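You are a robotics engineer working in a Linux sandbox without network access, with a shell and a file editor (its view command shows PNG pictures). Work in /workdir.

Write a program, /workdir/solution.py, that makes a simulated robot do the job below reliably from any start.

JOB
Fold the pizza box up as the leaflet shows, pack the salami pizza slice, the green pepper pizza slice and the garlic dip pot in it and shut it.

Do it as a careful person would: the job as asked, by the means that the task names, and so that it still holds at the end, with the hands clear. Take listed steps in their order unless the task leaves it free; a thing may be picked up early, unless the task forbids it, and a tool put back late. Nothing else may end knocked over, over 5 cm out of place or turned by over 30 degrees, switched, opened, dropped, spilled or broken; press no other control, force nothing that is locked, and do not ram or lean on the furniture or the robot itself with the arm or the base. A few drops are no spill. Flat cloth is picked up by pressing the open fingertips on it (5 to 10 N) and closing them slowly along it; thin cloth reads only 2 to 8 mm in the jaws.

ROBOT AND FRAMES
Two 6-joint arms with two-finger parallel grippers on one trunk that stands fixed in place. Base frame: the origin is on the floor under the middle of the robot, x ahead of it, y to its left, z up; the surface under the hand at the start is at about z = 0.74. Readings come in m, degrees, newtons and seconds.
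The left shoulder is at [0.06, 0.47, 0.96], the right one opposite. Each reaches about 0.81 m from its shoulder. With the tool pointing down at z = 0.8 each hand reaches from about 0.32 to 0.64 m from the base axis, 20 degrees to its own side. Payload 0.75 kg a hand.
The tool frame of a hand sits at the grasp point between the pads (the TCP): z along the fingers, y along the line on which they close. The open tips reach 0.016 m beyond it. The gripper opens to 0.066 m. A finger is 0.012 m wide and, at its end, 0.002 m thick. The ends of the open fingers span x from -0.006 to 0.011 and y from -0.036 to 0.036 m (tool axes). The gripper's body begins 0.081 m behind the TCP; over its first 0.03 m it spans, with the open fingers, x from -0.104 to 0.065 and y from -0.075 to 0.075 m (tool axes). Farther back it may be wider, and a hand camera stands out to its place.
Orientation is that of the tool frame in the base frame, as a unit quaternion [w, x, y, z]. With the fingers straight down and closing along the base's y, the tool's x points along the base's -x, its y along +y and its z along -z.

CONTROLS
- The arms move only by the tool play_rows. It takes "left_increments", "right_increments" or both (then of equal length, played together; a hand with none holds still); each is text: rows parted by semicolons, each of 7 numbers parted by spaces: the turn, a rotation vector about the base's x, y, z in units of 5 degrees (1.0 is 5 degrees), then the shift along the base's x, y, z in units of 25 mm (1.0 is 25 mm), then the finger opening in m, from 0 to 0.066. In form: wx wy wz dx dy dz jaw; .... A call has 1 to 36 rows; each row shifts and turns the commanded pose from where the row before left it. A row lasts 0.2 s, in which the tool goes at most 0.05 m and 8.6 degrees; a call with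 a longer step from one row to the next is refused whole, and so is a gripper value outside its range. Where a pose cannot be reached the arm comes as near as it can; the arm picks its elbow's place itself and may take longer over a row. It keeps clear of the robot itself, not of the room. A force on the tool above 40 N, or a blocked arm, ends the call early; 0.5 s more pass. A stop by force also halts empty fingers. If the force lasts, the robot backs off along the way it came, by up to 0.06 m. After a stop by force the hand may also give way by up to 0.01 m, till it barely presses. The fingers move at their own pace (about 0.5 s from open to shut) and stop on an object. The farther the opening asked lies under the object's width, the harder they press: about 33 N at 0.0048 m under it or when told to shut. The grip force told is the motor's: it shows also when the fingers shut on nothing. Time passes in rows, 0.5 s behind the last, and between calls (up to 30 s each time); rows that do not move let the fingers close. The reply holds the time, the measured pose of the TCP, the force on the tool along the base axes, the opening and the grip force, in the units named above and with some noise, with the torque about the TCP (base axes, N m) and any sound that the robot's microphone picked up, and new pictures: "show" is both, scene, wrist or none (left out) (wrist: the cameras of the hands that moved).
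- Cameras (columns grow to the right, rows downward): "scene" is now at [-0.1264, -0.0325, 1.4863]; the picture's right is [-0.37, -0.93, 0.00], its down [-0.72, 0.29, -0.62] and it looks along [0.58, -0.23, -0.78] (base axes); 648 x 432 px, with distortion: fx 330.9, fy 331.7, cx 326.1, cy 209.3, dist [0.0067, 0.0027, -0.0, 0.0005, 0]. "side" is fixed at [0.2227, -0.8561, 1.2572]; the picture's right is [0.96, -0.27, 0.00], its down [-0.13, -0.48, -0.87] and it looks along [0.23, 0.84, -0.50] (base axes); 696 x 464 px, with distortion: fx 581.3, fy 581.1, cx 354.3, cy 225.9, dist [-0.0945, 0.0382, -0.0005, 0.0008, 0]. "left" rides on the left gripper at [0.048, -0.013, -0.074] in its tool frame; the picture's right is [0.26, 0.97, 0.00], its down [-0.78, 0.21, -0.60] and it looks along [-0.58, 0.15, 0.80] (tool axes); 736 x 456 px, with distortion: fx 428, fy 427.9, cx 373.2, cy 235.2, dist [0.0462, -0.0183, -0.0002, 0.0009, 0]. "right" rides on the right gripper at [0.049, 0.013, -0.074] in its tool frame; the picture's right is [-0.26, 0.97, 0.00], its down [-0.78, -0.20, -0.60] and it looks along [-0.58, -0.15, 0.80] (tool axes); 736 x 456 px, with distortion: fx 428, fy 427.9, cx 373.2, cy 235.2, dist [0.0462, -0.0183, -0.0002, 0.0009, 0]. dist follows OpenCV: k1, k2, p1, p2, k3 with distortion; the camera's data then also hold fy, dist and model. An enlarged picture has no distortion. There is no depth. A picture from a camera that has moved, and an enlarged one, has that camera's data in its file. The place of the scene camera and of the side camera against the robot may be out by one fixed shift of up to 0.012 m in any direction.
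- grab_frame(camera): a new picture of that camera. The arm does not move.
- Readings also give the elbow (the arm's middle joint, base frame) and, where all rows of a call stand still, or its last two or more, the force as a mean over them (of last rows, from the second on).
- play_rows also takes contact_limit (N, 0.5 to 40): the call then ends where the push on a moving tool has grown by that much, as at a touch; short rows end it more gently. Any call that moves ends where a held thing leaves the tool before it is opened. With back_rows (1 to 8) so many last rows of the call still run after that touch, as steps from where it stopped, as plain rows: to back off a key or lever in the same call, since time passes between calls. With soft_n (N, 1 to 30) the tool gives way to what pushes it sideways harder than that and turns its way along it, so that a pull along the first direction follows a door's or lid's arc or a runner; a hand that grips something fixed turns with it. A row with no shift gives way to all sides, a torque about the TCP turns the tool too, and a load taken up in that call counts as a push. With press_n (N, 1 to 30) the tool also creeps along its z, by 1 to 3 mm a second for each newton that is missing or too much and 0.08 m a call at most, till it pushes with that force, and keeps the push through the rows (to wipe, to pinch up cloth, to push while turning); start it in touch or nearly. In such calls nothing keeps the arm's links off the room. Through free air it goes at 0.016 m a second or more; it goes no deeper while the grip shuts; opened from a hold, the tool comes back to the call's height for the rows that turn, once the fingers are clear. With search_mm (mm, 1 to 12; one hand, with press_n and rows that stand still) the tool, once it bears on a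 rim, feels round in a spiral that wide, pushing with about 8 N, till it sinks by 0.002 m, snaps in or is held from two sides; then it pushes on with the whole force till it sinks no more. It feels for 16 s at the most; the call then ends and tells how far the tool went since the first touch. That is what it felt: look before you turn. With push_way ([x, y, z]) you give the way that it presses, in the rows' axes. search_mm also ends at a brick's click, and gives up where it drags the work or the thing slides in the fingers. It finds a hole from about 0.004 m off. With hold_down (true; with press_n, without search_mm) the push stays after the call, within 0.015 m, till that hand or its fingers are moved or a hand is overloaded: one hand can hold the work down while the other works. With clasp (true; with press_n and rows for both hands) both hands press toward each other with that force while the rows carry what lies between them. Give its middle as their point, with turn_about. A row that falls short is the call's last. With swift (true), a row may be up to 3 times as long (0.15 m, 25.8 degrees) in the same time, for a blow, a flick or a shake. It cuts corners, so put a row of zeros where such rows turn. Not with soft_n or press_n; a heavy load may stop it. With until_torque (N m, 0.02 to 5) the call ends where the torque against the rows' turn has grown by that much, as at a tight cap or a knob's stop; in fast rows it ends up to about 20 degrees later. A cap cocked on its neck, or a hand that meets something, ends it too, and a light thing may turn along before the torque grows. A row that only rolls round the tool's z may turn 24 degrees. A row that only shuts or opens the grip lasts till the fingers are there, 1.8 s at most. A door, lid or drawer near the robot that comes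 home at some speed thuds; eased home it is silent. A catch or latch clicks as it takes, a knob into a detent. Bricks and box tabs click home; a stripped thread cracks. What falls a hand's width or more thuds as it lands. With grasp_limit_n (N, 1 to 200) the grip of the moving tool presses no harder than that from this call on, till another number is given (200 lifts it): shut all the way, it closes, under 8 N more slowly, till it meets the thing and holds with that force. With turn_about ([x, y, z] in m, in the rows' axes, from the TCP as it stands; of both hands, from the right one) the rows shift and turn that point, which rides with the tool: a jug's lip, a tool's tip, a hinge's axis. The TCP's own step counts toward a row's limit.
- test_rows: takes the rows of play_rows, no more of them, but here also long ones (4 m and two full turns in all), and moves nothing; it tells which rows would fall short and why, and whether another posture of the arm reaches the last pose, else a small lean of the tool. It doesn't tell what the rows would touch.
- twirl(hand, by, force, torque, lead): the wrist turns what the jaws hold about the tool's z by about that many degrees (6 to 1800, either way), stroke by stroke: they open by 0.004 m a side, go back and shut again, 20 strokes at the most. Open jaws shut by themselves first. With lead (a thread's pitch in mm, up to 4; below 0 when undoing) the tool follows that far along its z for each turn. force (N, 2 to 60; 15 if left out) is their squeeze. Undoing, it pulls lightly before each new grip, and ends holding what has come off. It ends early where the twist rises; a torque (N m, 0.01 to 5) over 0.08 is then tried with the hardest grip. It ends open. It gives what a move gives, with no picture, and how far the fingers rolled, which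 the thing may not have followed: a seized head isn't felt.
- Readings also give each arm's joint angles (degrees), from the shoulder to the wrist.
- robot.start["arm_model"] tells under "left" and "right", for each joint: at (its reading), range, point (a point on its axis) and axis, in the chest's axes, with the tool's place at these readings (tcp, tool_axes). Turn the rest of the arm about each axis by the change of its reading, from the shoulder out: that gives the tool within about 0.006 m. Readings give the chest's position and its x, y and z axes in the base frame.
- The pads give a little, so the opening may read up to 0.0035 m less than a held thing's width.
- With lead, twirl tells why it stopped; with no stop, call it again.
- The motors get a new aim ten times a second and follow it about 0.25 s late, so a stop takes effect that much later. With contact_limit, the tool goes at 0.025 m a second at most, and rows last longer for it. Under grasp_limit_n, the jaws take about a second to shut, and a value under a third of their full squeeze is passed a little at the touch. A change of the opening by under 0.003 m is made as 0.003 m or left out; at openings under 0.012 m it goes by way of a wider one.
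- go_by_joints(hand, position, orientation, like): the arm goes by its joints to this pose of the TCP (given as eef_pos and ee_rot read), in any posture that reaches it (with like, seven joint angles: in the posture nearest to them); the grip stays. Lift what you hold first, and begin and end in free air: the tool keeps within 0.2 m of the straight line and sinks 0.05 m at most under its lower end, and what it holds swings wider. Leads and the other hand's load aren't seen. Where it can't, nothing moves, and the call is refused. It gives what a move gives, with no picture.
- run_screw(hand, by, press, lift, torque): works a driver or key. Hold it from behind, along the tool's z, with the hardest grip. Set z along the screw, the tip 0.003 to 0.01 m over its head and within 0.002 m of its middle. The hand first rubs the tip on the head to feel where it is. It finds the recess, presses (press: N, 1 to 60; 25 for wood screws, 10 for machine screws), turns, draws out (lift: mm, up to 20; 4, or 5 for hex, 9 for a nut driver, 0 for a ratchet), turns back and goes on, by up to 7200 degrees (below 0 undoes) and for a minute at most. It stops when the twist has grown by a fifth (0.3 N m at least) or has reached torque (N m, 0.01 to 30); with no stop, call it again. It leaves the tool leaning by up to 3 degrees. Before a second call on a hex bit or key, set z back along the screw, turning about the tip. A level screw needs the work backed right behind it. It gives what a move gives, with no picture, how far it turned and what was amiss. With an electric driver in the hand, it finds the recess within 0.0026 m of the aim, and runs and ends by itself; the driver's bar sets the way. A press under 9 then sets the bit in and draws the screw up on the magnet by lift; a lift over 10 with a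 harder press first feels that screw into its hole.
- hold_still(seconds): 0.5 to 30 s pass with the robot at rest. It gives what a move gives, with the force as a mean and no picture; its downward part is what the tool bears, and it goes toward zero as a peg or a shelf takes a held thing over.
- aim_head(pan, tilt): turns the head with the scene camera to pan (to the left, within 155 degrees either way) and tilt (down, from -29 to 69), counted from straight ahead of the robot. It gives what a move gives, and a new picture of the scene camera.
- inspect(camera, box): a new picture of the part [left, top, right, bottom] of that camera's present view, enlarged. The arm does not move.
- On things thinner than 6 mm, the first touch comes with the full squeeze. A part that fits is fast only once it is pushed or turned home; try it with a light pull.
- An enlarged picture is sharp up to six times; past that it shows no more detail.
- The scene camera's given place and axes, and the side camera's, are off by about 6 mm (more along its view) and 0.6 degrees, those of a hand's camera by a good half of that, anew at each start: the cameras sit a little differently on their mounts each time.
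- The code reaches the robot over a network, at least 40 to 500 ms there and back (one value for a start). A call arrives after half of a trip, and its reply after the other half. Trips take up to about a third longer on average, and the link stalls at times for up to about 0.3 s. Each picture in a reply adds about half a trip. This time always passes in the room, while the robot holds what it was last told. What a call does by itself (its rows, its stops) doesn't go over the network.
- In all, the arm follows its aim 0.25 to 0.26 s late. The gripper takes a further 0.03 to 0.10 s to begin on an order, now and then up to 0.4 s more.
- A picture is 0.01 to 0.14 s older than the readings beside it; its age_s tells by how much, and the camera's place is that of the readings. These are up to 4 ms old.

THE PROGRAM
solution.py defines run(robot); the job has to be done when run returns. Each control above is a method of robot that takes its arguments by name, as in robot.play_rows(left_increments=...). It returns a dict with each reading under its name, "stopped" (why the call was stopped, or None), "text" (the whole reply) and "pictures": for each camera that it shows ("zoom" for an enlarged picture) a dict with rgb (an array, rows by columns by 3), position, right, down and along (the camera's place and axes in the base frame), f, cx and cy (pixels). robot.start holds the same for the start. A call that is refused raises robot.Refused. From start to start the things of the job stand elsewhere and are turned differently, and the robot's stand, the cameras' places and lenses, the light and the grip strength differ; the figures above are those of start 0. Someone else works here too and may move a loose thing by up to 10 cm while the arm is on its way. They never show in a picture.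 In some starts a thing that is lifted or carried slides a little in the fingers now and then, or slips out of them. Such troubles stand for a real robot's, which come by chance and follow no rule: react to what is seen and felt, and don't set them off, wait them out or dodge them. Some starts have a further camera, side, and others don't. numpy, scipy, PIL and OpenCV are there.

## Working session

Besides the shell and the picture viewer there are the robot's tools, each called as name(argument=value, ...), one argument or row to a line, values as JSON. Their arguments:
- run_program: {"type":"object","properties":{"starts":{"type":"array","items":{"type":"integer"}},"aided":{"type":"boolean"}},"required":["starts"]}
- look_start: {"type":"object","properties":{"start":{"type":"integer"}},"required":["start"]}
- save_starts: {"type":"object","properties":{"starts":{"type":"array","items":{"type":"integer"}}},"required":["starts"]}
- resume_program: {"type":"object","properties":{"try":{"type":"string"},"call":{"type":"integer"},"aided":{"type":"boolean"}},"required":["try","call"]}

Start 0 reads:
time: 0.0
left_eef_pos: [0.2867, -0.0201, 0.9412]
left_ee_rot: [-0.005, 0.003, 1.0, 0.011]
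left_ft_force: [0.4, 0.4, 0.3]
left_moment: [-0.05, -0.01, 0.01]
left_finger_gap: 0.066
left_gripper_force: 0.1
left_joint angles: [65.2, 42.1, 0.0, 48.3, 0.1, 91.1, 64.8]
left_elbow: [0.163, 0.2481, 1.143]
right_eef_pos: [0.319, -0.3536, 1.0438]
right_ee_rot: [-0.008, 0.0, 1.0, -0.002]
right_ft_force: [0.7, 0.7, -0.2]
right_moment: [0.02, 0.04, 0.0]
right_finger_gap: 0.066
right_gripper_force: 0.0
right_joint angles: [24.2, -13.4, 0.0, 107.7, 0.1, 86.8, 24.1]
right_elbow: [0.0489, -0.4749, 1.266]
chest position: [-0.0001, 0.0001, 0.9599]
chest axes: [[1.0, 0.0, 0.0], [0.0, 1.0, 0.0], [0.0, 0.0, 1.0]]
head pan, tilt: [-22.0, 51.4]
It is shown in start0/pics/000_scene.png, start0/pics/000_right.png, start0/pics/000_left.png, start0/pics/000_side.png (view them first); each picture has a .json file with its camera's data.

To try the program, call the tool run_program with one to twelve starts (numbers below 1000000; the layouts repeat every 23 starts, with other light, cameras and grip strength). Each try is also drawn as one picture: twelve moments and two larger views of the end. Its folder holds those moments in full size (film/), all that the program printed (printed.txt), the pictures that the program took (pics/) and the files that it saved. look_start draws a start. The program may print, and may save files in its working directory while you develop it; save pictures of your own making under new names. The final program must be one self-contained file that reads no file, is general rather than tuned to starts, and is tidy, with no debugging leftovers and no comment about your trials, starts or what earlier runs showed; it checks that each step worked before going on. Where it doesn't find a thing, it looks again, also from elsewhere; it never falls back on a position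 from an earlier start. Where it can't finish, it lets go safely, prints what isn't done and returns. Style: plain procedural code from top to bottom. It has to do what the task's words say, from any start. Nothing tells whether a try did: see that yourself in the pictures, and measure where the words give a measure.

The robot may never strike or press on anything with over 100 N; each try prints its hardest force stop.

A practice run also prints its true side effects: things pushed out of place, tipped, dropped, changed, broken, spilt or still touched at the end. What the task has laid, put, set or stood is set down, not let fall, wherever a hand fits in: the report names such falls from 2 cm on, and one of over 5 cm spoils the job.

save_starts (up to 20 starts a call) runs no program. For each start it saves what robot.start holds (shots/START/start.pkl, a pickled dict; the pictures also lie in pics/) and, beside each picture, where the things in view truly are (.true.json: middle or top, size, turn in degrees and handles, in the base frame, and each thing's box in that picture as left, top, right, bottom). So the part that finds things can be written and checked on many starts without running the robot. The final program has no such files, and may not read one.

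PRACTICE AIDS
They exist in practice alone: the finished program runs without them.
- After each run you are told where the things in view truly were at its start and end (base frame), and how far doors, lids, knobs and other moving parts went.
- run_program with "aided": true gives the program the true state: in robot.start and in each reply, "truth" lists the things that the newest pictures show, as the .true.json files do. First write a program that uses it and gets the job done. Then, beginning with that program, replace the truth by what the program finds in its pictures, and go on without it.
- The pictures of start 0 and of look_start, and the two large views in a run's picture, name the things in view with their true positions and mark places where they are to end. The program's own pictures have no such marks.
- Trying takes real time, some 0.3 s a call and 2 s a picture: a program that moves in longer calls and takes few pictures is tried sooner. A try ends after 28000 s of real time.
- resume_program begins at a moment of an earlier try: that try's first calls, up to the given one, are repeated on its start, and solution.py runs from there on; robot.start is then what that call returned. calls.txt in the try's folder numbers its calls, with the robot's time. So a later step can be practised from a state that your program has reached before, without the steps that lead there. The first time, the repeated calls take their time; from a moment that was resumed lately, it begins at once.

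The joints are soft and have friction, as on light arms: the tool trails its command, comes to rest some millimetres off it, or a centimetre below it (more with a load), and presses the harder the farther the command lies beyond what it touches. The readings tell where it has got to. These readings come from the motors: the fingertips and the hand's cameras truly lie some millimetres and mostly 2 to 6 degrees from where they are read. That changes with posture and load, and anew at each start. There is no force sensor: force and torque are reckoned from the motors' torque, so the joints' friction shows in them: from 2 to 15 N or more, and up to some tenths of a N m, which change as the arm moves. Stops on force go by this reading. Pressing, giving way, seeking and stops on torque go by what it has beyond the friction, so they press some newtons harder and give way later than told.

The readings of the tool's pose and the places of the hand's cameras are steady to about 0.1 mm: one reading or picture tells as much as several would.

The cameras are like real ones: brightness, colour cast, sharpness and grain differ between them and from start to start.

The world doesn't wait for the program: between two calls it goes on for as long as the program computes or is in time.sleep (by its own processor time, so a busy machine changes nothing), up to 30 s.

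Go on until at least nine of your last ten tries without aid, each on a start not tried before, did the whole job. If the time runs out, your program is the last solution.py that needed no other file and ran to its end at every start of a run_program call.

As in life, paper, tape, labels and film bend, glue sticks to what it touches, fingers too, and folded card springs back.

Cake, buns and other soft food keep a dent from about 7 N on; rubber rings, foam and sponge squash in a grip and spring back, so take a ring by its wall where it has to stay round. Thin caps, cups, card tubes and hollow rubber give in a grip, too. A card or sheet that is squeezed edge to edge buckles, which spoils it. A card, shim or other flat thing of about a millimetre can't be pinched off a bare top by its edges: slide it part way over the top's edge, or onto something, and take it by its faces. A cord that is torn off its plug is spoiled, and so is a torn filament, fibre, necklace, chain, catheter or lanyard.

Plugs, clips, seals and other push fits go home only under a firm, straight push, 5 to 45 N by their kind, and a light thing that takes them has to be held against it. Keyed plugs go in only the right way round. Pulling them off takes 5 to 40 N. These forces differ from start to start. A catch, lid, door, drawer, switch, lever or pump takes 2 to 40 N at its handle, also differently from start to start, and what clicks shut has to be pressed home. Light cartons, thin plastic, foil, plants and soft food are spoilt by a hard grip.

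```bash
cd /workdir; ls -laR . | head -50; for f in start0/pics/*.json; do echo $f; cat $f; echo; done; nproc; free -g; python3 -c "import cv2, scipy, numpy; print(cv2.__version__, scipy.__version__, numpy.__version__)"
```

```text
.:
total 16
drwxr-xr-x  4 agent agent 4096 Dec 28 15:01 .
drwxr-xr-x 22 root  root  4096 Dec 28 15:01 ..
drwxr-xr-x  2 agent agent 4096 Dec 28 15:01 pics
drwxr-xr-x  3 agent agent 4096 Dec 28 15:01 start0

./pics:
total 8
drwxr-xr-x 2 agent agent 4096 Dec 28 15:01 .
drwxr-xr-x 4 agent agent 4096 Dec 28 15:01 ..

./start0:
total 12
drwxr-xr-x 3 agent agent 4096 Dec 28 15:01 .
drwxr-xr-x 4 agent agent 4096 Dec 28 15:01 ..
drwxr-xr-x 2 agent agent 4096 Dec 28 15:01 pics

./start0/pics:
total 1716
drwxr-xr-x 2 agent agent   4096 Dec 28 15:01 .
drwxr-xr-x 3 agent agent   4096 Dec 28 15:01 ..
-rw-r--r-- 1 agent agent    277 Jan  1  1970 000_left.json
-rw-r--r-- 1 agent agent 476331 Jan  1  1970 000_left.png
-rw-r--r-- 1 agent agent    279 Jan  1  1970 000_right.json
-rw-r--r-- 1 agent agent 386982 Jan  1  1970 000_right.png
-rw-r--r-- 1 agent agent    274 Jan  1  1970 000_scene.json
-rw-r--r-- 1 agent agent 448548 Jan  1  1970 000_scene.png
-rw-r--r-- 1 agent agent    277 Jan  1  1970 000_side.json
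-rw-r--r-- 1 agent agent 412176 Jan  1  1970 000_side.png
start0/pics/000_left.json
{"position": [0.2391, -0.0348, 1.0151], "right": [-0.2501, 0.9679, 0.0239], "down": [0.7831, 0.1877, 0.593], "along": [0.5694, 0.1671, -0.8048], "f": 428.0, "cx": 373.2, "cy": 235.2, "fy": 427.9, "dist": [0.0462, -0.0183, -0.0002, 0.0009, 0], "model": "radial", "age_s": 0.031}
start0/pics/000_right.json
{"position": [0.272, -0.3401, 1.1185], "right": [0.2559, 0.9666, -0.0101], "down": [0.7851, -0.2017, 0.5857], "along": [0.5642, -0.1578, -0.8105], "f": 428.0, "cx": 373.2, "cy": 235.2, "fy": 427.9, "dist": [0.0462, -0.0183, -0.0002, 0.0009, 0], "model": "radial", "age_s": 0.044}
start0/pics/000_scene.json
{"position": [-0.1264, -0.0325, 1.4863], "right": [-0.3739, -0.9275, 0.0], "down": [-0.7243, 0.292, -0.6246], "along": [0.5793, -0.2335, -0.781], "f": 330.9, "cx": 326.1, "cy": 209.3, "fy": 331.7, "dist": [0.0067, 0.0027, -0.0, 0.0005, 0], "model": "radial", "age_s": 0.035}
start0/pics/000_side.json
{"position": [0.2227, -0.8561, 1.2572], "right": [0.9639, -0.2663, 0.0], "down": [-0.1327, -0.4803, -0.867], "along": [0.2309, 0.8357, -0.4983], "f": 581.3, "cx": 354.3, "cy": 225.9, "fy": 581.1, "dist": [-0.0945, 0.0382, -0.0005, 0.0008, 0], "model": "radial", "age_s": 0.067}
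2
               total        used        free      shared  buff/cache   available
Mem:               3           0           3           0           0           3
Swap:              0           0           0
4.12.0 1.16.1 2.3.5
```

View /workdir/start0/pics/000_scene.png

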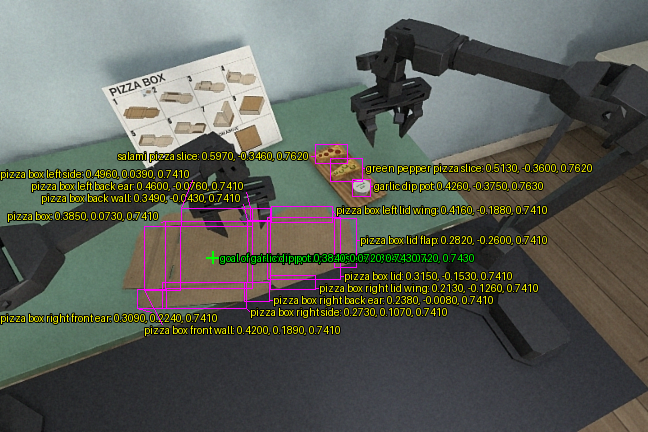

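View /workdir/start0/pics/000_right.png

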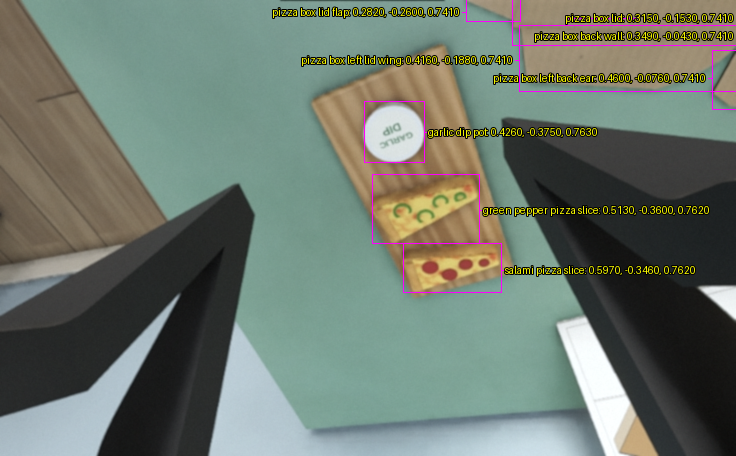

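View /workdir/start0/pics/000_left.png

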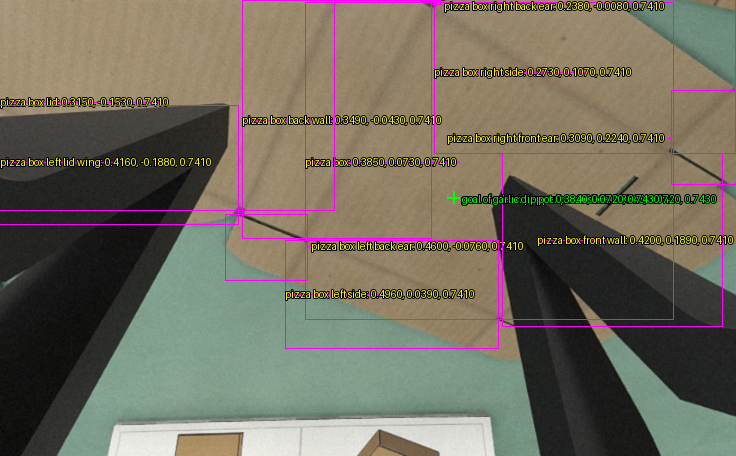

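View /workdir/start0/pics/000_side.png

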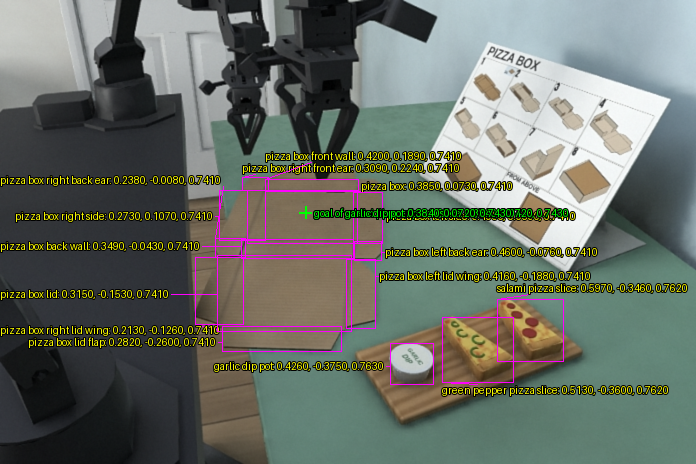

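save_starts(
  starts=[0,1,2,3,4,5,6,7,8,9,10,11],
)

```text
shots/0: start.pkl, pics/000_scene.true.json, pics/000_right.true.json, pics/000_left.true.json, pics/000_side.true.json
shots/1: start.pkl, pics/000_scene.true.json, pics/000_right.true.json, pics/000_left.true.json, pics/000_side.true.json
shots/2: start.pkl, pics/000_scene.true.json, pics/000_right.true.json, pics/000_left.true.json, pics/000_side.true.json
shots/3: start.pkl, pics/000_scene.true.json, pics/000_right.true.json, pics/000_left.true.json, pics/000_side.true.json
shots/4: start.pkl, pics/000_scene.true.json, pics/000_right.true.json, pics/000_left.true.json, pics/000_side.true.json
shots/5: start.pkl, pics/000_scene.true.json, pics/000_right.true.json, pics/000_left.true.json, pics/000_side.true.json
shots/6: start.pkl, pics/000_scene.true.json, pics/000_right.true.json, pics/000_left.true.json, pics/000_side.true.json
shots/7: start.pkl, pics/000_scene.true.json, pics/000_right.true.json, pics/000_left.true.json, pics/000_side.true.json
shots/8: start.pkl, pics/000_scene.true.json, pics/000_right.true.json, pics/000_left.true.json, pics/000_side.true.json
shots/9: start.pkl, pics/000_scene.true.json, pics/000_right.true.json, pics/000_left.true.json, pics/000_side.true.json
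shots/10: start.pkl, pics/000_scene.true.json, pics/000_right.true.json, pics/000_left.true.json, pics/000_side.true.json
shots/11: start.pkl, pics/000_scene.true.json, pics/000_right.true.json, pics/000_left.true.json, pics/000_side.true.json
```

save_starts(
  starts=[12,13,14,15,16,17,18,19,20,21,22],
)

```text
shots/12: start.pkl, pics/000_scene.true.json, pics/000_right.true.json, pics/000_left.true.json, pics/000_side.true.json
shots/13: start.pkl, pics/000_scene.true.json, pics/000_right.true.json, pics/000_left.true.json, pics/000_side.true.json
shots/14: start.pkl, pics/000_scene.true.json, pics/000_right.true.json, pics/000_left.true.json, pics/000_side.true.json
shots/15: start.pkl, pics/000_scene.true.json, pics/000_right.true.json, pics/000_left.true.json, pics/000_side.true.json
shots/16: start.pkl, pics/000_scene.true.json, pics/000_right.true.json, pics/000_left.true.json, pics/000_side.true.json
shots/17: start.pkl, pics/000_scene.true.json, pics/000_right.true.json, pics/000_left.true.json, pics/000_side.true.json
shots/18: start.pkl, pics/000_scene.true.json, pics/000_right.true.json, pics/000_left.true.json, pics/000_side.true.json
shots/19: start.pkl, pics/000_scene.true.json, pics/000_right.true.json, pics/000_left.true.json, pics/000_side.true.json
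shots/20: start.pkl, pics/000_scene.true.json, pics/000_right.true.json, pics/000_left.true.json, pics/000_side.true.json
shots/21: start.pkl, pics/000_scene.true.json, pics/000_right.true.json, pics/000_left.true.json, pics/000_side.true.json
shots/22: start.pkl, pics/000_scene.true.json, pics/000_right.true.json, pics/000_left.true.json, pics/000_side.true.json
```

```bash
cd /workdir; ls -R shots/0; cat shots/0/pics/000_scene.true.json; echo; python3 -c "
import pickle
d=pickle.load(open('shots/0/start.pkl','rb'))
for k,v in d.items():
    if k=='pictures':
        for c,p in v.items():
            print(c,{a:(b.shape if hasattr(b,'shape') and a=='rgb' else b) for a,b in p.items()})
    else: print(k,repr(v))
"
```

```text
shots/0:
pics
start.pkl

shots/0/pics:
000_left.json
000_left.png
000_left.true.json
000_right.json
000_right.png
000_right.true.json
000_scene.json
000_scene.png
000_scene.true.json
000_side.json
000_side.png
000_side.true.json
{"time_s": 0.0, "things": [{"name": "pizza box", "centre": [0.385, 0.073, 0.741], "size": [0.183, 0.193, 0.003], "yaw": 163.0, "tilt": 0, "foot_top_z": [0.74, 0.743], "box": [165, 221, 252, 288]}, {"name": "salami pizza slice", "centre": [0.597, -0.346, 0.762], "size": [0.104, 0.057, 0.021], "yaw": 95.0, "tilt": 0, "foot_top_z": [0.752, 0.773], "box": [315, 144, 347, 163]}, {"name": "pizza box inside", "top": [0.384, 0.072, 0.743], "size": [0.156, 0.156], "yaw": 163.0}, {"name": "green pepper pizza slice", "centre": [0.513, -0.36, 0.762], "size": [0.104, 0.057, 0.021], "yaw": 104.0, "tilt": 0, "foot_top_z": [0.752, 0.773], "box": [330, 158, 362, 181]}, {"name": "garlic dip pot", "centre": [0.426, -0.375, 0.763], "size": [0.052, 0.052, 0.022], "yaw": -80.0, "tilt": 0, "foot_top_z": [0.752, 0.774], "box": [352, 179, 370, 196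]}, {"name": "pizza box right back ear", "centre": [0.238, -0.008, 0.741], "handles": [[0.236, -0.029, 0.741]], "moves": "turns", "axis": [-0.96, 0.29, 0.0], "pivot": [0.246, 0.018, 0.741], "now": 0.0, "shut_open": [90.0, 0.0], "box": [244, 282, 269, 301]}, {"name": "pizza box back wall", "centre": [0.349, -0.043, 0.741], "moves": "turns", "axis": [-0.96, 0.29, 0.0], "pivot": [0.356, -0.019, 0.741], "now": -0.0, "shut_open": [90.0, 0.0], "box": [247, 220, 270, 282]}, {"name": "pizza box right lid wing", "centre": [0.213, -0.126, 0.741], "handles": [[0.196, -0.132, 0.741]], "moves": "turns", "axis": [0.29, 0.96, 0.0], "pivot": [0.232, -0.128, 0.741], "now": 0.0, "shut_open": [90.0, 0.0], "box": [270, 275, 315, 289]}, {"name": "pizza box right side", "centre": [0.273, 0.107, 0.741], "moves": "turns", "axis": [0.29, 0.96, 0.0], "pivot": [0.297, 0.1, 0.741], "now": 0.0, "shut_open": [90.0, 0.0], "box": [162, 282, 246, 308]}, {"name": "pizza box lid", "centre": [0.315, -0.153, 0.741], "moves": "turns", "axis": [-0.96, 0.29, 0.0], "pivot": [0.342, -0.066, 0.741], "now": 0.0, "shut_open": [90.0, 0.0], "box": [267, 217, 340, 279]}, {"name": "pizza box left back ear", "centre": [0.46, -0.076, 0.741], "handles": [[0.445, -0.093, 0.741]], "moves": "turns", "axis": [-0.96, 0.29, 0.0], "pivot": [0.469, -0.05, 0.741], "now": 0.0, "shut_open": [90.0, 0.0], "box": [250, 208, 270, 221]}, {"name": "pizza box left lid wing", "centre": [0.416, -0.188, 0.741], "handles": [[0.426, -0.202, 0.741]], "moves": "turns", "axis": [-0.29, -0.96, 0.0], "pivot": [0.398, -0.179, 0.741], "now": 0.0, "shut_open": [90.0, 0.0], "box": [271, 206, 332, 222]}, {"name": "pizza box left side", "centre": [0.496, 0.039, 0.741], "moves": "turns", "axis": [-0.29, -0.96, 0.0], "pivot": [0.472, 0.047, 0.741], "now": 0.0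, "shut_open": [90.0, 0.0], "box": [181, 208, 252, 226]}, {"name": "pizza box lid flap", "centre": [0.282, -0.26, 0.741], "handles": [[0.279, -0.272, 0.741]], "moves": "turns", "axis": [-0.96, 0.29, 0.0], "pivot": [0.288, -0.241, 0.741], "now": 0.0, "shut_open": [90.0, 0.0], "box": [334, 218, 356, 267]}, {"name": "pizza box right front ear", "centre": [0.309, 0.224, 0.741], "handles": [[0.32, 0.245, 0.741]], "moves": "turns", "axis": [0.96, -0.29, 0.0], "pivot": [0.3, 0.197, 0.741], "now": -0.0, "shut_open": [90.0, 0.0], "box": [137, 289, 166, 308]}, {"name": "pizza box front wall", "centre": [0.42, 0.189, 0.741], "moves": "turns", "axis": [0.96, -0.29, 0.0], "pivot": [0.413, 0.166, 0.741], "now": -0.0, "shut_open": [90.0, 0.0], "box": [144, 226, 180, 290]}]}
stopped None
text 'time: 0.0\nleft_eef_pos: [0.2867, -0.0201, 0.9412]\nleft_ee_rot: [-0.005, 0.003, 1.0, 0.011]\nleft_ft_force: [0.4, 0.4, 0.3]\nleft_moment: [-0.05, -0.01, 0.01]\nleft_finger_gap: 0.066\nleft_gripper_force: 0.1\nleft_joint angles: [65.2, 42.1, 0.0, 48.3, 0.1, 91.1, 64.8]\nleft_elbow: [0.163, 0.2481, 1.143]\nright_eef_pos: [0.319, -0.3536, 1.0438]\nright_ee_rot: [-0.008, 0.0, 1.0, -0.002]\nright_ft_force: [0.7, 0.7, -0.2]\nright_moment: [0.02, 0.04, 0.0]\nright_finger_gap: 0.066\nright_gripper_force: 0.0\nright_joint angles: [24.2, -13.4, 0.0, 107.7, 0.1, 86.8, 24.1]\nright_elbow: [0.0489, -0.4749, 1.266]\nchest position: [-0.0001, 0.0001, 0.9599]\nchest axes: [[1.0, 0.0, 0.0], [0.0, 1.0, 0.0], [0.0, 0.0, 1.0]]\nhead pan, tilt: [-22.0, 51.4]'
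time 0.0
left_eef_pos [0.2867, -0.0201, 0.9412]
left_ee_rot [-0.005, 0.003, 1.0, 0.011]
left_ft_force [0.4, 0.4, 0.3]
left_moment [-0.05, -0.01, 0.01]
left_finger_gap 0.066
left_gripper_force 0.1
left_joint angles [65.2, 42.1, 0.0, 48.3, 0.1, 91.1, 64.8]
left_elbow [0.163, 0.2481, 1.143]
right_eef_pos [0.319, -0.3536, 1.0438]
right_ee_rot [-0.008, 0.0, 1.0, -0.002]
right_ft_force [0.7, 0.7, -0.2]
right_moment [0.02, 0.04, 0.0]
right_finger_gap 0.066
right_gripper_force 0.0
right_joint angles [24.2, -13.4, 0.0, 107.7, 0.1, 86.8, 24.1]
right_elbow [0.0489, -0.4749, 1.266]
chest position [-0.0001, 0.0001, 0.9599]
chest axes [[1.0, 0.0, 0.0], [0.0, 1.0, 0.0], [0.0, 0.0, 1.0]]
head pan, tilt [-22.0, 51.4]
scene {'position': array([-0.1264, -0.0325,  1.4863]), 'right': array([-0.3739, -0.9275,  0.    ]), 'down': array([-0.7243,  0.292 , -0.6246]), 'along': array([ 0.5793, -0.2335, -0.781 ]), 'f': 330.9, 'cx': 326.1, 'cy': 209.3, 'fy': 331.7, 'dist': array([ 0.0067,  0.0027, -0.    ,  0.0005,  0.    ]), 'model': 'radial', 'age_s': 0.035, 'rgb': (432, 648, 3)}
right {'position': array([ 0.272 , -0.3401,  1.1185]), 'right': array([ 0.2559,  0.9666, -0.0101]), 'down': array([ 0.7851, -0.2017,  0.5857]), 'along': array([ 0.5642, -0.1578, -0.8105]), 'f': 428.0, 'cx': 373.2, 'cy': 235.2, 'fy': 427.9, 'dist': array([ 0.0462, -0.0183, -0.0002,  0.0009,  0.    ]), 'model': 'radial', 'age_s': 0.044, 'rgb': (456, 736, 3)}
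left {'position': array([ 0.2391, -0.0348,  1.0151]), 'right': array([-0.2501,  0.9679,  0.0239]), 'down': array([0.7831, 0.1877, 0.593 ]), 'along': array([ 0.5694,  0.1671, -0.8048]), 'f': 428.0, 'cx': 373.2, 'cy': 235.2, 'fy': 427.9, 'dist': array([ 0.0462, -0.0183, -0.0002,  0.0009,  0.    ]), 'model': 'radial', 'age_s': 0.031, 'rgb': (456, 736, 3)}
side {'position': array([ 0.2227, -0.8561,  1.2572]), 'right': array([ 0.9639, -0.2663,  0.    ]), 'down': array([-0.1327, -0.4803, -0.867 ]), 'along': array([ 0.2309,  0.8357, -0.4983]), 'f': 581.3, 'cx': 354.3, 'cy': 225.9, 'fy': 581.1, 'dist': array([-0.0945,  0.0382, -0.0005,  0.0008,  0.    ]), 'model': 'radial', 'age_s': 0.067, 'rgb': (464, 696, 3)}
arm_model {'left': {'at': [65.16, 42.06, 0.0, 48.34, 0.05, 91.08, 64.8], 'range': [[-175.0, 175.0], [-104.0, 70.0], [0.0, 0.0], [2.0, 178.0], [-175.0, 175.0], [-105.0, 126.0], [-175.0, 175.0]], 'point': [[0.06, 0.47, -0.0481], [0.06, 0.47, 0.0], [0.06, 0.47, 0.0], [0.163, 0.2475, 0.1828], [0.247, 0.066, 0.1815], [0.289, -0.0247, 0.1808], [0.2878, -0.0223, 0.0761]], 'axis': [[0.0, 0.0, -1.0], [0.9075, 0.4201, 0.0], [0.0, 0.0, 0.0], [0.9075, 0.4201, 0.0], [-0.4201, 0.9074, 0.0069], [0.9075, 0.4201, -0.0009], [0.0117, -0.023, 0.9997]], 'slides': [False, False, False, False, False, False, False], 'tcp': [0.2868, -0.0201, -0.0189], 'tool_axes': [[-0.9999, 0.0053, 0.011], [0.0055, 0.9997, 0.0229], [-0.0109, 0.023, -0.9997]]}, 'right': {'at': [24.15, -13.44, 0.0, 107.65, 0.12, 86.82, 24.06], 'range': [[-175.0, 175.0], [-104.0, 70.0], [0.0, 0.0], [2.0, 178.0], [-175.0, 175.0], [-105.0, 126.0], [-175.0, 175.0]], 'point': [[0.06, -0.47, -0.048], [0.06, -0.47, 0.0], [0.06, -0.47, 0.0], [0.0492, -0.4748, 0.3056], [0.2312, -0.3932, 0.2909], [0.3222, -0.3524, 0.2836], [0.3204, -0.353,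 0.1789]], 'axis': [[0.0, 0.0, 1.0], [-0.4091, 0.9125, 0.0], [0.0, 0.0, 0.0], [-0.4091, 0.9125, 0.0], [0.91, 0.408, -0.0735], [-0.409, 0.9125, 0.0021], [-0.0172, -0.0055, -0.9998]], 'slides': [False, False, False, False, False, False, False], 'tcp': [0.3189, -0.3535, 0.0839], 'tool_axes': [[-0.9999, -0.0006, 0.0164], [-0.0007, 1.0, -0.0055], [-0.0164, -0.0055, -0.9999]]}}
```

```bash
cd /workdir; cat > summ.py <<'E'
import json,glob,pickle,numpy as np
for s in range(23):
    th={}
    for f in glob.glob(f'shots/{s}/pics/*.true.json'):
        for t in json.load(open(f))['things']: th[t['name']]=t
    d=pickle.load(open(f'shots/{s}/start.pkl','rb'))
    b=th['pizza box']
    print(s,'box',b['centre'],b['size'],b['yaw'],'in',th.get('pizza box inside',{}).get('size'), 'lid',th['pizza box lid']['centre'],'cams',list(d['pictures']), d['head pan, tilt'])
    for n in th:
        if not n.startswith('pizza box'): print('     ',n,th[n].get('centre'),th[n].get('size'),th[n].get('yaw'))
    print('     ',d['left_eef_pos'],d['right_eef_pos'],d['arm_model']['left']['point'][1],d['arm_model']['right']['point'][1],d['chest position'])
E
python3 summ.py
```

```text
0 box [0.385, 0.073, 0.741] [0.183, 0.193, 0.003] 163.0 in [0.156, 0.156] lid [0.315, -0.153, 0.741] cams ['scene', 'right', 'left', 'side'] [-22.0, 51.4]
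      salami pizza slice [0.597, -0.346, 0.762] [0.104, 0.057, 0.021] 95.0
      green pepper pizza slice [0.513, -0.36, 0.762] [0.104, 0.057, 0.021] 104.0
      garlic dip pot [0.426, -0.375, 0.763] [0.052, 0.052, 0.022] -80.0
      [0.2867, -0.0201, 0.9412] [0.319, -0.3536, 1.0438] [0.06, 0.47, 0.0] [0.06, -0.47, 0.0] [-0.0001, 0.0001, 0.9599]
1 box [0.389, 0.115, 0.741] [0.183, 0.193, 0.003] 153.0 in [0.156, 0.156] lid [0.281, -0.096, 0.741] cams ['scene', 'right', 'left', 'side'] [-20.4, 59.2]
      salami pizza slice [0.627, -0.398, 0.762] [0.104, 0.057, 0.021] 75.0
      green pepper pizza slice [0.543, -0.384, 0.762] [0.104, 0.057, 0.021] 84.0
      garlic dip pot [0.456, -0.369, 0.763] [0.052, 0.052, 0.022] -100.0
      pizza board [0.543, -0.384, 0.746] [0.125, 0.27, 0.012] -100.0
      [0.2843, 0.0553, 1.0684] [0.387, -0.2693, 1.0024] [0.06, 0.47, 0.0] [0.06, -0.47, 0.0] [-0.0001, 0.0002, 0.96]
2 box [0.414, 0.11, 0.741] [0.183, 0.193, 0.003] 144.0 in [0.156, 0.156] lid [0.274, -0.081, 0.741] cams ['scene', 'right', 'left', 'side'] [-21.4, 44.1]
      salami pizza slice [0.515, -0.425, 0.762] [0.104, 0.057, 0.021] 85.0
      green pepper pizza slice [0.43, -0.425, 0.762] [0.104, 0.057, 0.021] 94.0
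      garlic dip pot [0.342, -0.424, 0.763] [0.052, 0.052, 0.022] -90.0
      pizza board [0.43, -0.425, 0.746] [0.125, 0.27, 0.012] -90.0
      [0.2874, -0.0139, 0.9709] [0.3183, -0.3164, 1.0519] [0.06, 0.47, 0.0] [0.06, -0.47, 0.0] [0.0001, -0.0, 0.96]
3 box [0.454, 0.122, 0.741] [0.183, 0.193, 0.003] 159.0 in [0.156, 0.156] lid [0.369, -0.099, 0.741] cams ['scene', 'right', 'left', 'side'] [-1.9, 53.2]
      salami pizza slice [0.541, -0.377, 0.762] [0.104, 0.057, 0.021] 98.0
      green pepper pizza slice [0.458, -0.396, 0.762] [0.104, 0.057, 0.021] 107.0
      garlic dip pot [0.373, -0.415, 0.763] [0.052, 0.052, 0.022] -77.0
      pizza board [0.458, -0.396, 0.746] [0.125, 0.27, 0.012] -77.0
      [0.2886, 0.0076, 1.0511] [0.417, -0.3304, 1.0189] [0.06, 0.47, 0.0] [0.06, -0.47, 0.0] [-0.0001, 0.0, 0.9599]
4 box [0.401, 0.068, 0.741] [0.183, 0.193, 0.003] -179.0 in [0.156, 0.156] lid [0.403, -0.17, 0.741] cams ['scene', 'right', 'left', 'side'] [-27.9, 56.2]
      salami pizza slice [0.535, -0.366, 0.762] [0.104, 0.057, 0.021] 95.0
      green pepper pizza slice [0.451, -0.381, 0.762] [0.104, 0.057, 0.021] 104.0
      garlic dip pot [0.364, -0.396, 0.763] [0.052, 0.052, 0.022] -80.0
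      pizza board [0.451, -0.381, 0.746] [0.125, 0.27, 0.012] -80.0
      [0.2884, -0.0008, 0.9931] [0.43, -0.4196, 1.0684] [0.06, 0.47, 0.0] [0.06, -0.47, 0.0] [-0.0001, -0.0001, 0.9599]
5 box [0.406, 0.094, 0.741] [0.183, 0.193, 0.003] 163.0 in [0.156, 0.156] lid [0.337, -0.133, 0.741] cams ['scene', 'right', 'left', 'side'] [-25.7, 56.4]
      salami pizza slice [0.545, -0.424, 0.762] [0.104, 0.057, 0.021] 62.0
      green pepper pizza slice [0.467, -0.391, 0.762] [0.104, 0.057, 0.021] 71.0
      garlic dip pot [0.386, -0.357, 0.763] [0.052, 0.052, 0.022] -113.0
      pizza board [0.467, -0.391, 0.746] [0.125, 0.27, 0.012] -113.0
      [0.2861, 0.0394, 1.0456] [0.3606, -0.2959, 1.0722] [0.06, 0.47, 0.0] [0.06, -0.47, 0.0] [-0.0, 0.0001, 0.96]
6 box [0.444, 0.115, 0.741] [0.183, 0.193, 0.003] 164.0 in [0.156, 0.156] lid [0.378, -0.113, 0.741] cams ['scene', 'right', 'left', 'side'] [-9.8, 40.8]
      salami pizza slice [0.594, -0.347, 0.762] [0.104, 0.057, 0.021] 95.0
      green pepper pizza slice [0.51, -0.363, 0.762] [0.104, 0.057, 0.021] 104.0
      garlic dip pot [0.424, -0.378, 0.763] [0.052, 0.052, 0.022] -80.0
      pizza board [0.51, -0.362, 0.746] [0.125, 0.27, 0.012] -80.0
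      [0.287, 0.0357, 1.0683] [0.4404, -0.3749, 1.0361] [0.06, 0.47, 0.0] [0.06, -0.47, 0.0] [-0.0001, 0.0001, 0.9601]
7 box [0.429, 0.085, 0.741] [0.183, 0.193, 0.003] -167.0 in [0.156, 0.156] lid [0.482, -0.147, 0.741] cams ['scene', 'right', 'left', 'side'] [-24.3, 48.7]
      salami pizza slice [0.518, -0.404, 0.762] [0.104, 0.057, 0.021] 92.0
      green pepper pizza slice [0.433, -0.415, 0.762] [0.104, 0.057, 0.021] 101.0
      garlic dip pot [0.346, -0.426, 0.763] [0.052, 0.052, 0.022] -83.0
      pizza board [0.433, -0.415, 0.746] [0.125, 0.27, 0.012] -83.0
      [0.2875, -0.0081, 0.9759] [0.4455, -0.3998, 1.0124] [0.06, 0.47, 0.0] [0.06, -0.47, 0.0] [0.0001, 0.0, 0.96]
8 box [0.449, 0.079, 0.741] [0.183, 0.193, 0.003] -170.0 in [0.156, 0.156] lid [0.49, -0.155, 0.741] cams ['scene', 'right', 'left', 'side'] [-15.0, 59.6]
      salami pizza slice [0.489, -0.376, 0.762] [0.104, 0.057, 0.021] 87.0
      green pepper pizza slice [0.404, -0.379, 0.762] [0.104, 0.057, 0.021] 96.0
      garlic dip pot [0.316, -0.382, 0.763] [0.052, 0.052, 0.022] -88.0
      pizza board [0.404, -0.379, 0.746] [0.125, 0.27, 0.012] -88.0
      [0.2876, -0.0075, 0.9411] [0.3692, -0.4329, 1.0182] [0.06, 0.47, 0.0] [0.06, -0.47, 0.0] [0.0, -0.0001, 0.9599]
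9 box [0.39, 0.07, 0.741] [0.183, 0.193, 0.003] 159.0 in [0.156, 0.156] lid [0.304, -0.152, 0.741] cams ['scene', 'right', 'left', 'side'] [-17.8, 60.1]
      salami pizza slice [0.576, -0.376, 0.762] [0.104, 0.057, 0.021] 85.0
      green pepper pizza slice [0.491, -0.376, 0.762] [0.104, 0.057, 0.021] 94.0
      garlic dip pot [0.403, -0.375, 0.763] [0.052, 0.052, 0.022] -90.0
      pizza board [0.491, -0.376, 0.746] [0.125, 0.27, 0.012] -90.0
      [0.3516, 0.0241, 1.0075] [0.3654, -0.3372, 1.0127] [0.06, 0.47, 0.0] [0.06, -0.47, 0.0] [0.0001, -0.0001, 0.9602]
10 box [0.47, 0.112, 0.741] [0.183, 0.193, 0.003] 173.0 in [0.156, 0.156] lid [0.439, -0.123, 0.741] cams ['scene', 'right', 'left', 'side'] [6.3, 61.7]
      salami pizza slice [0.574, -0.343, 0.762] [0.104, 0.057, 0.021] 95.0
      green pepper pizza slice [0.491, -0.358, 0.762] [0.104, 0.057, 0.021] 104.0
      garlic dip pot [0.404, -0.374, 0.763] [0.052, 0.052, 0.022] -80.0
      pizza board [0.491, -0.358, 0.746] [0.125, 0.27, 0.012] -80.0
      [0.288, 0.0192, 1.0336] [0.448, -0.3611, 1.0123] [0.06, 0.47, 0.0] [0.06, -0.47, 0.0] [0.0001, -0.0, 0.9601]
11 box [0.424, 0.088, 0.741] [0.183, 0.193, 0.003] 155.0 in [0.156, 0.156] lid [0.326, -0.128, 0.741] cams ['scene', 'right', 'left', 'side'] [-11.9, 49.9]
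      salami pizza slice [0.53, -0.399, 0.762] [0.104, 0.057, 0.021] 94.0
      green pepper pizza slice [0.446, -0.412, 0.762] [0.104, 0.057, 0.021] 103.0
      garlic dip pot [0.359, -0.425, 0.763] [0.052, 0.052, 0.022] -81.0
      pizza board [0.446, -0.412, 0.746] [0.125, 0.27, 0.012] -81.0
      [0.2884, 0.0027, 1.0629] [0.3603, -0.3386, 1.0644] [0.06, 0.47, 0.0] [0.06, -0.47, 0.0] [0.0, -0.0001, 0.9601]
12 box [0.392, 0.131, 0.741] [0.183, 0.193, 0.003] -179.0 in [0.156, 0.156] lid [0.395, -0.107, 0.741] cams ['scene', 'right', 'left', 'side'] [-18.6, 63.9]
      salami pizza slice [0.501, -0.368, 0.762] [0.104, 0.057, 0.021] 89.0
      green pepper pizza slice [0.416, -0.373, 0.762] [0.104, 0.057, 0.021] 98.0
      garlic dip pot [0.328, -0.379, 0.763] [0.052, 0.052, 0.022] -86.0
      pizza board [0.416, -0.373, 0.746] [0.125, 0.27, 0.012] -86.0
      [0.2889, 0.0124, 1.059] [0.328, -0.2595, 1.0645] [0.06, 0.47, 0.0] [0.06, -0.47, 0.0] [-0.0001, 0.0, 0.96]
13 box [0.444, 0.075, 0.741] [0.183, 0.193, 0.003] 172.0 in [0.156, 0.156] lid [0.41, -0.16, 0.741] cams ['scene', 'right', 'left', 'side'] [-1.3, 45.0]
      salami pizza slice [0.538, -0.413, 0.762] [0.104, 0.057, 0.021] 88.0
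      green pepper pizza slice [0.453, -0.417, 0.762] [0.104, 0.057, 0.021] 97.0
      garlic dip pot [0.365, -0.422, 0.763] [0.052, 0.052, 0.022] -87.0
      pizza board [0.453, -0.417, 0.746] [0.125, 0.27, 0.012] -87.0
      [0.3521, 0.0089, 0.9836] [0.3526, -0.386, 1.0187] [0.06, 0.47, 0.0] [0.06, -0.47, 0.0] [-0.0, -0.0001, 0.96]
14 box [0.439, 0.129, 0.741] [0.183, 0.193, 0.003] 154.0 in [0.156, 0.156] lid [0.337, -0.085, 0.741] cams ['scene', 'right', 'left', 'side'] [6.0, 55.7]
      salami pizza slice [0.602, -0.383, 0.762] [0.104, 0.057, 0.021] 82.0
      green pepper pizza slice [0.517, -0.379, 0.762] [0.104, 0.057, 0.021] 91.0
      garlic dip pot [0.429, -0.375, 0.763] [0.052, 0.052, 0.022] -93.0
      pizza board [0.517, -0.379, 0.746] [0.125, 0.27, 0.012] -93.0
      [0.3516, 0.0226, 0.9861] [0.4353, -0.3804, 1.022] [0.06, 0.47, 0.0] [0.06, -0.47, 0.0] [-0.0, 0.0001, 0.9601]
15 box [0.431, 0.124, 0.741] [0.183, 0.193, 0.003] 178.0 in [0.156, 0.156] lid [0.424, -0.113, 0.741] cams ['scene', 'right', 'left', 'side'] [9.4, 41.3]
      salami pizza slice [0.611, -0.359, 0.762] [0.104, 0.057, 0.021] 92.0
      green pepper pizza slice [0.526, -0.368, 0.762] [0.104, 0.057, 0.021] 101.0
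      garlic dip pot [0.439, -0.378, 0.763] [0.052, 0.052, 0.022] -83.0
      pizza board [0.526, -0.368, 0.746] [0.125, 0.27, 0.012] -83.0
      [0.3481, 0.0549, 0.9832] [0.4732, -0.3634, 0.9759] [0.06, 0.47, 0.0] [0.06, -0.47, 0.0] [-0.0001, 0.0, 0.9599]
16 box [0.459, 0.105, 0.741] [0.183, 0.193, 0.003] 172.0 in [0.156, 0.156] lid [0.424, -0.13, 0.741] cams ['scene', 'right', 'left', 'side'] [-22.3, 57.4]
      salami pizza slice [0.511, -0.391, 0.762] [0.104, 0.057, 0.021] 81.0
      green pepper pizza slice [0.426, -0.385, 0.762] [0.104, 0.057, 0.021] 90.0
      garlic dip pot [0.339, -0.378, 0.763] [0.052, 0.052, 0.022] -94.0
      pizza board [0.426, -0.385, 0.746] [0.125, 0.27, 0.012] -94.0
      [0.3475, 0.0613, 0.9766] [0.3998, -0.3909, 0.9898] [0.06, 0.47, 0.0] [0.06, -0.47, 0.0] [-0.0001, 0.0001, 0.9599]
17 box [0.473, 0.1, 0.741] [0.183, 0.193, 0.003] -174.0 in [0.156, 0.156] lid [0.498, -0.136, 0.741] cams ['scene', 'right', 'left', 'side'] [-20.3, 54.2]
      salami pizza slice [0.569, -0.378, 0.762] [0.104, 0.057, 0.021] 97.0
      green pepper pizza slice [0.486, -0.396, 0.762] [0.104, 0.057, 0.021] 106.0
      garlic dip pot [0.4, -0.415, 0.763] [0.052, 0.052, 0.022] -78.0
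      pizza board [0.486, -0.396, 0.746] [0.125, 0.27, 0.012] -78.0
      [0.3516, 0.0215, 0.9621] [0.3652, -0.3454, 0.9946] [0.06, 0.47, 0.0] [0.06, -0.47, 0.0] [0.0001, 0.0001, 0.9599]
18 box [0.397, 0.115, 0.741] [0.183, 0.193, 0.003] 149.0 in [0.156, 0.156] lid [0.273, -0.088, 0.741] cams ['scene', 'right', 'left', 'side'] [-22.3, 61.3]
      salami pizza slice [0.557, -0.401, 0.762] [0.104, 0.057, 0.021] 92.0
      green pepper pizza slice [0.473, -0.412, 0.762] [0.104, 0.057, 0.021] 101.0
      garlic dip pot [0.385, -0.422, 0.763] [0.052, 0.052, 0.022] -83.0
      pizza board [0.473, -0.411, 0.746] [0.125, 0.27, 0.012] -83.0
      [0.3535, 0.0199, 1.0233] [0.385, -0.4266, 1.0177] [0.06, 0.47, 0.0] [0.06, -0.47, 0.0] [0.0001, 0.0001, 0.9601]
19 box [0.449, 0.14, 0.741] [0.183, 0.193, 0.003] 164.0 in [0.156, 0.156] lid [0.385, -0.089, 0.741] cams ['scene', 'right', 'left', 'side'] [-12.9, 45.5]
      salami pizza slice [0.554, -0.407, 0.762] [0.104, 0.057, 0.021] 70.0
      green pepper pizza slice [0.472, -0.385, 0.762] [0.104, 0.057, 0.021] 79.0
      garlic dip pot [0.387, -0.362, 0.763] [0.052, 0.052, 0.022] -105.0
      pizza board [0.472, -0.385, 0.746] [0.125, 0.27, 0.012] -105.0
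      [0.3521, 0.0246, 1.0068] [0.3256, -0.307, 0.9842] [0.06, 0.47, 0.0] [0.06, -0.47, 0.0] [0.0001, 0.0, 0.96]
20 box [0.466, 0.095, 0.741] [0.183, 0.193, 0.003] 153.0 in [0.156, 0.156] lid [0.359, -0.117, 0.741] cams ['scene', 'right', 'left', 'side'] [-7.3, 59.5]
      salami pizza slice [0.489, -0.367, 0.762] [0.104, 0.057, 0.021] 82.0
      green pepper pizza slice [0.404, -0.363, 0.762] [0.104, 0.057, 0.021] 91.0
      garlic dip pot [0.316, -0.359, 0.763] [0.052, 0.052, 0.022] -93.0
      pizza board [0.404, -0.363, 0.746] [0.125, 0.27, 0.012] -93.0
      [0.2875, -0.0165, 0.9416] [0.3496, -0.3325, 0.987] [0.06, 0.47, 0.0] [0.06, -0.47, 0.0] [-0.0001, 0.0002, 0.9599]
21 box [0.425, 0.127, 0.741] [0.183, 0.193, 0.003] 177.0 in [0.156, 0.156] lid [0.413, -0.11, 0.741] cams ['scene', 'right', 'left', 'side'] [-22.0, 45.4]
      salami pizza slice [0.499, -0.365, 0.762] [0.104, 0.057, 0.021] 93.0
      green pepper pizza slice [0.414, -0.376, 0.762] [0.104, 0.057, 0.021] 102.0
      garlic dip pot [0.327, -0.388, 0.763] [0.052, 0.052, 0.022] -82.0
      pizza board [0.414, -0.376, 0.746] [0.125, 0.27, 0.012] -82.0
      [0.3455, 0.0706, 0.982] [0.3839, -0.3485, 1.041] [0.06, 0.47, 0.0] [0.06, -0.47, 0.0] [0.0002, -0.0001, 0.9599]
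22 box [0.424, 0.118, 0.741] [0.183, 0.193, 0.003] 163.0 in [0.156, 0.156] lid [0.353, -0.108, 0.741] cams ['scene', 'right', 'left', 'side'] [-3.5, 45.6]
      salami pizza slice [0.499, -0.408, 0.762] [0.104, 0.057, 0.021] 88.0
      green pepper pizza slice [0.414, -0.412, 0.762] [0.104, 0.057, 0.021] 97.0
      garlic dip pot [0.326, -0.416, 0.763] [0.052, 0.052, 0.022] -87.0
      [0.3504, 0.0406, 0.997] [0.3283, -0.2589, 1.0506] [0.06, 0.47, 0.0] [0.06, -0.47, 0.0] [0.0, 0.0002, 0.9598]
```

```bash
cd /workdir; cat > mont.py <<'E'
import sys,cv2,numpy as np
def mont(files,out,cols=3,w=648):
    ims=[]
    for f in files:
        im=cv2.imread(f) if isinstance(f,str) else f
        h=int(w*2/3)
        s=min(w/im.shape[1],h/im.shape[0])
        r=cv2.resize(im,None,fx=s,fy=s,interpolation=cv2.INTER_AREA if s<1 else cv2.INTER_CUBIC)
        c=np.zeros((h,w,3),np.uint8); c[:r.shape[0],:r.shape[1]]=r[:h,:w]
        if isinstance(f,str): cv2.putText(c,'/'.join(f.split('/')[-3:]),(3,14),0,0.45,(0,255,255),1)
        ims.append(c)
    while len(ims)%cols: ims.append(np.zeros_like(ims[0]))
    cv2.imwrite(out,np.vstack([np.hstack(ims[i:i+cols]) for i in range(0,len(ims),cols)]))
if __name__=='__main__':
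    mont(sys.argv[4:],sys.argv[1],int(sys.argv[2]),int(sys.argv[3]))
E
python3 mont.py m.png 3 648 $(for i in 0 1 2 3 4 5 6 7 8 9 10 11; do echo shots/$i/pics/000_scene.png; done)
```

```text
(no output)
```

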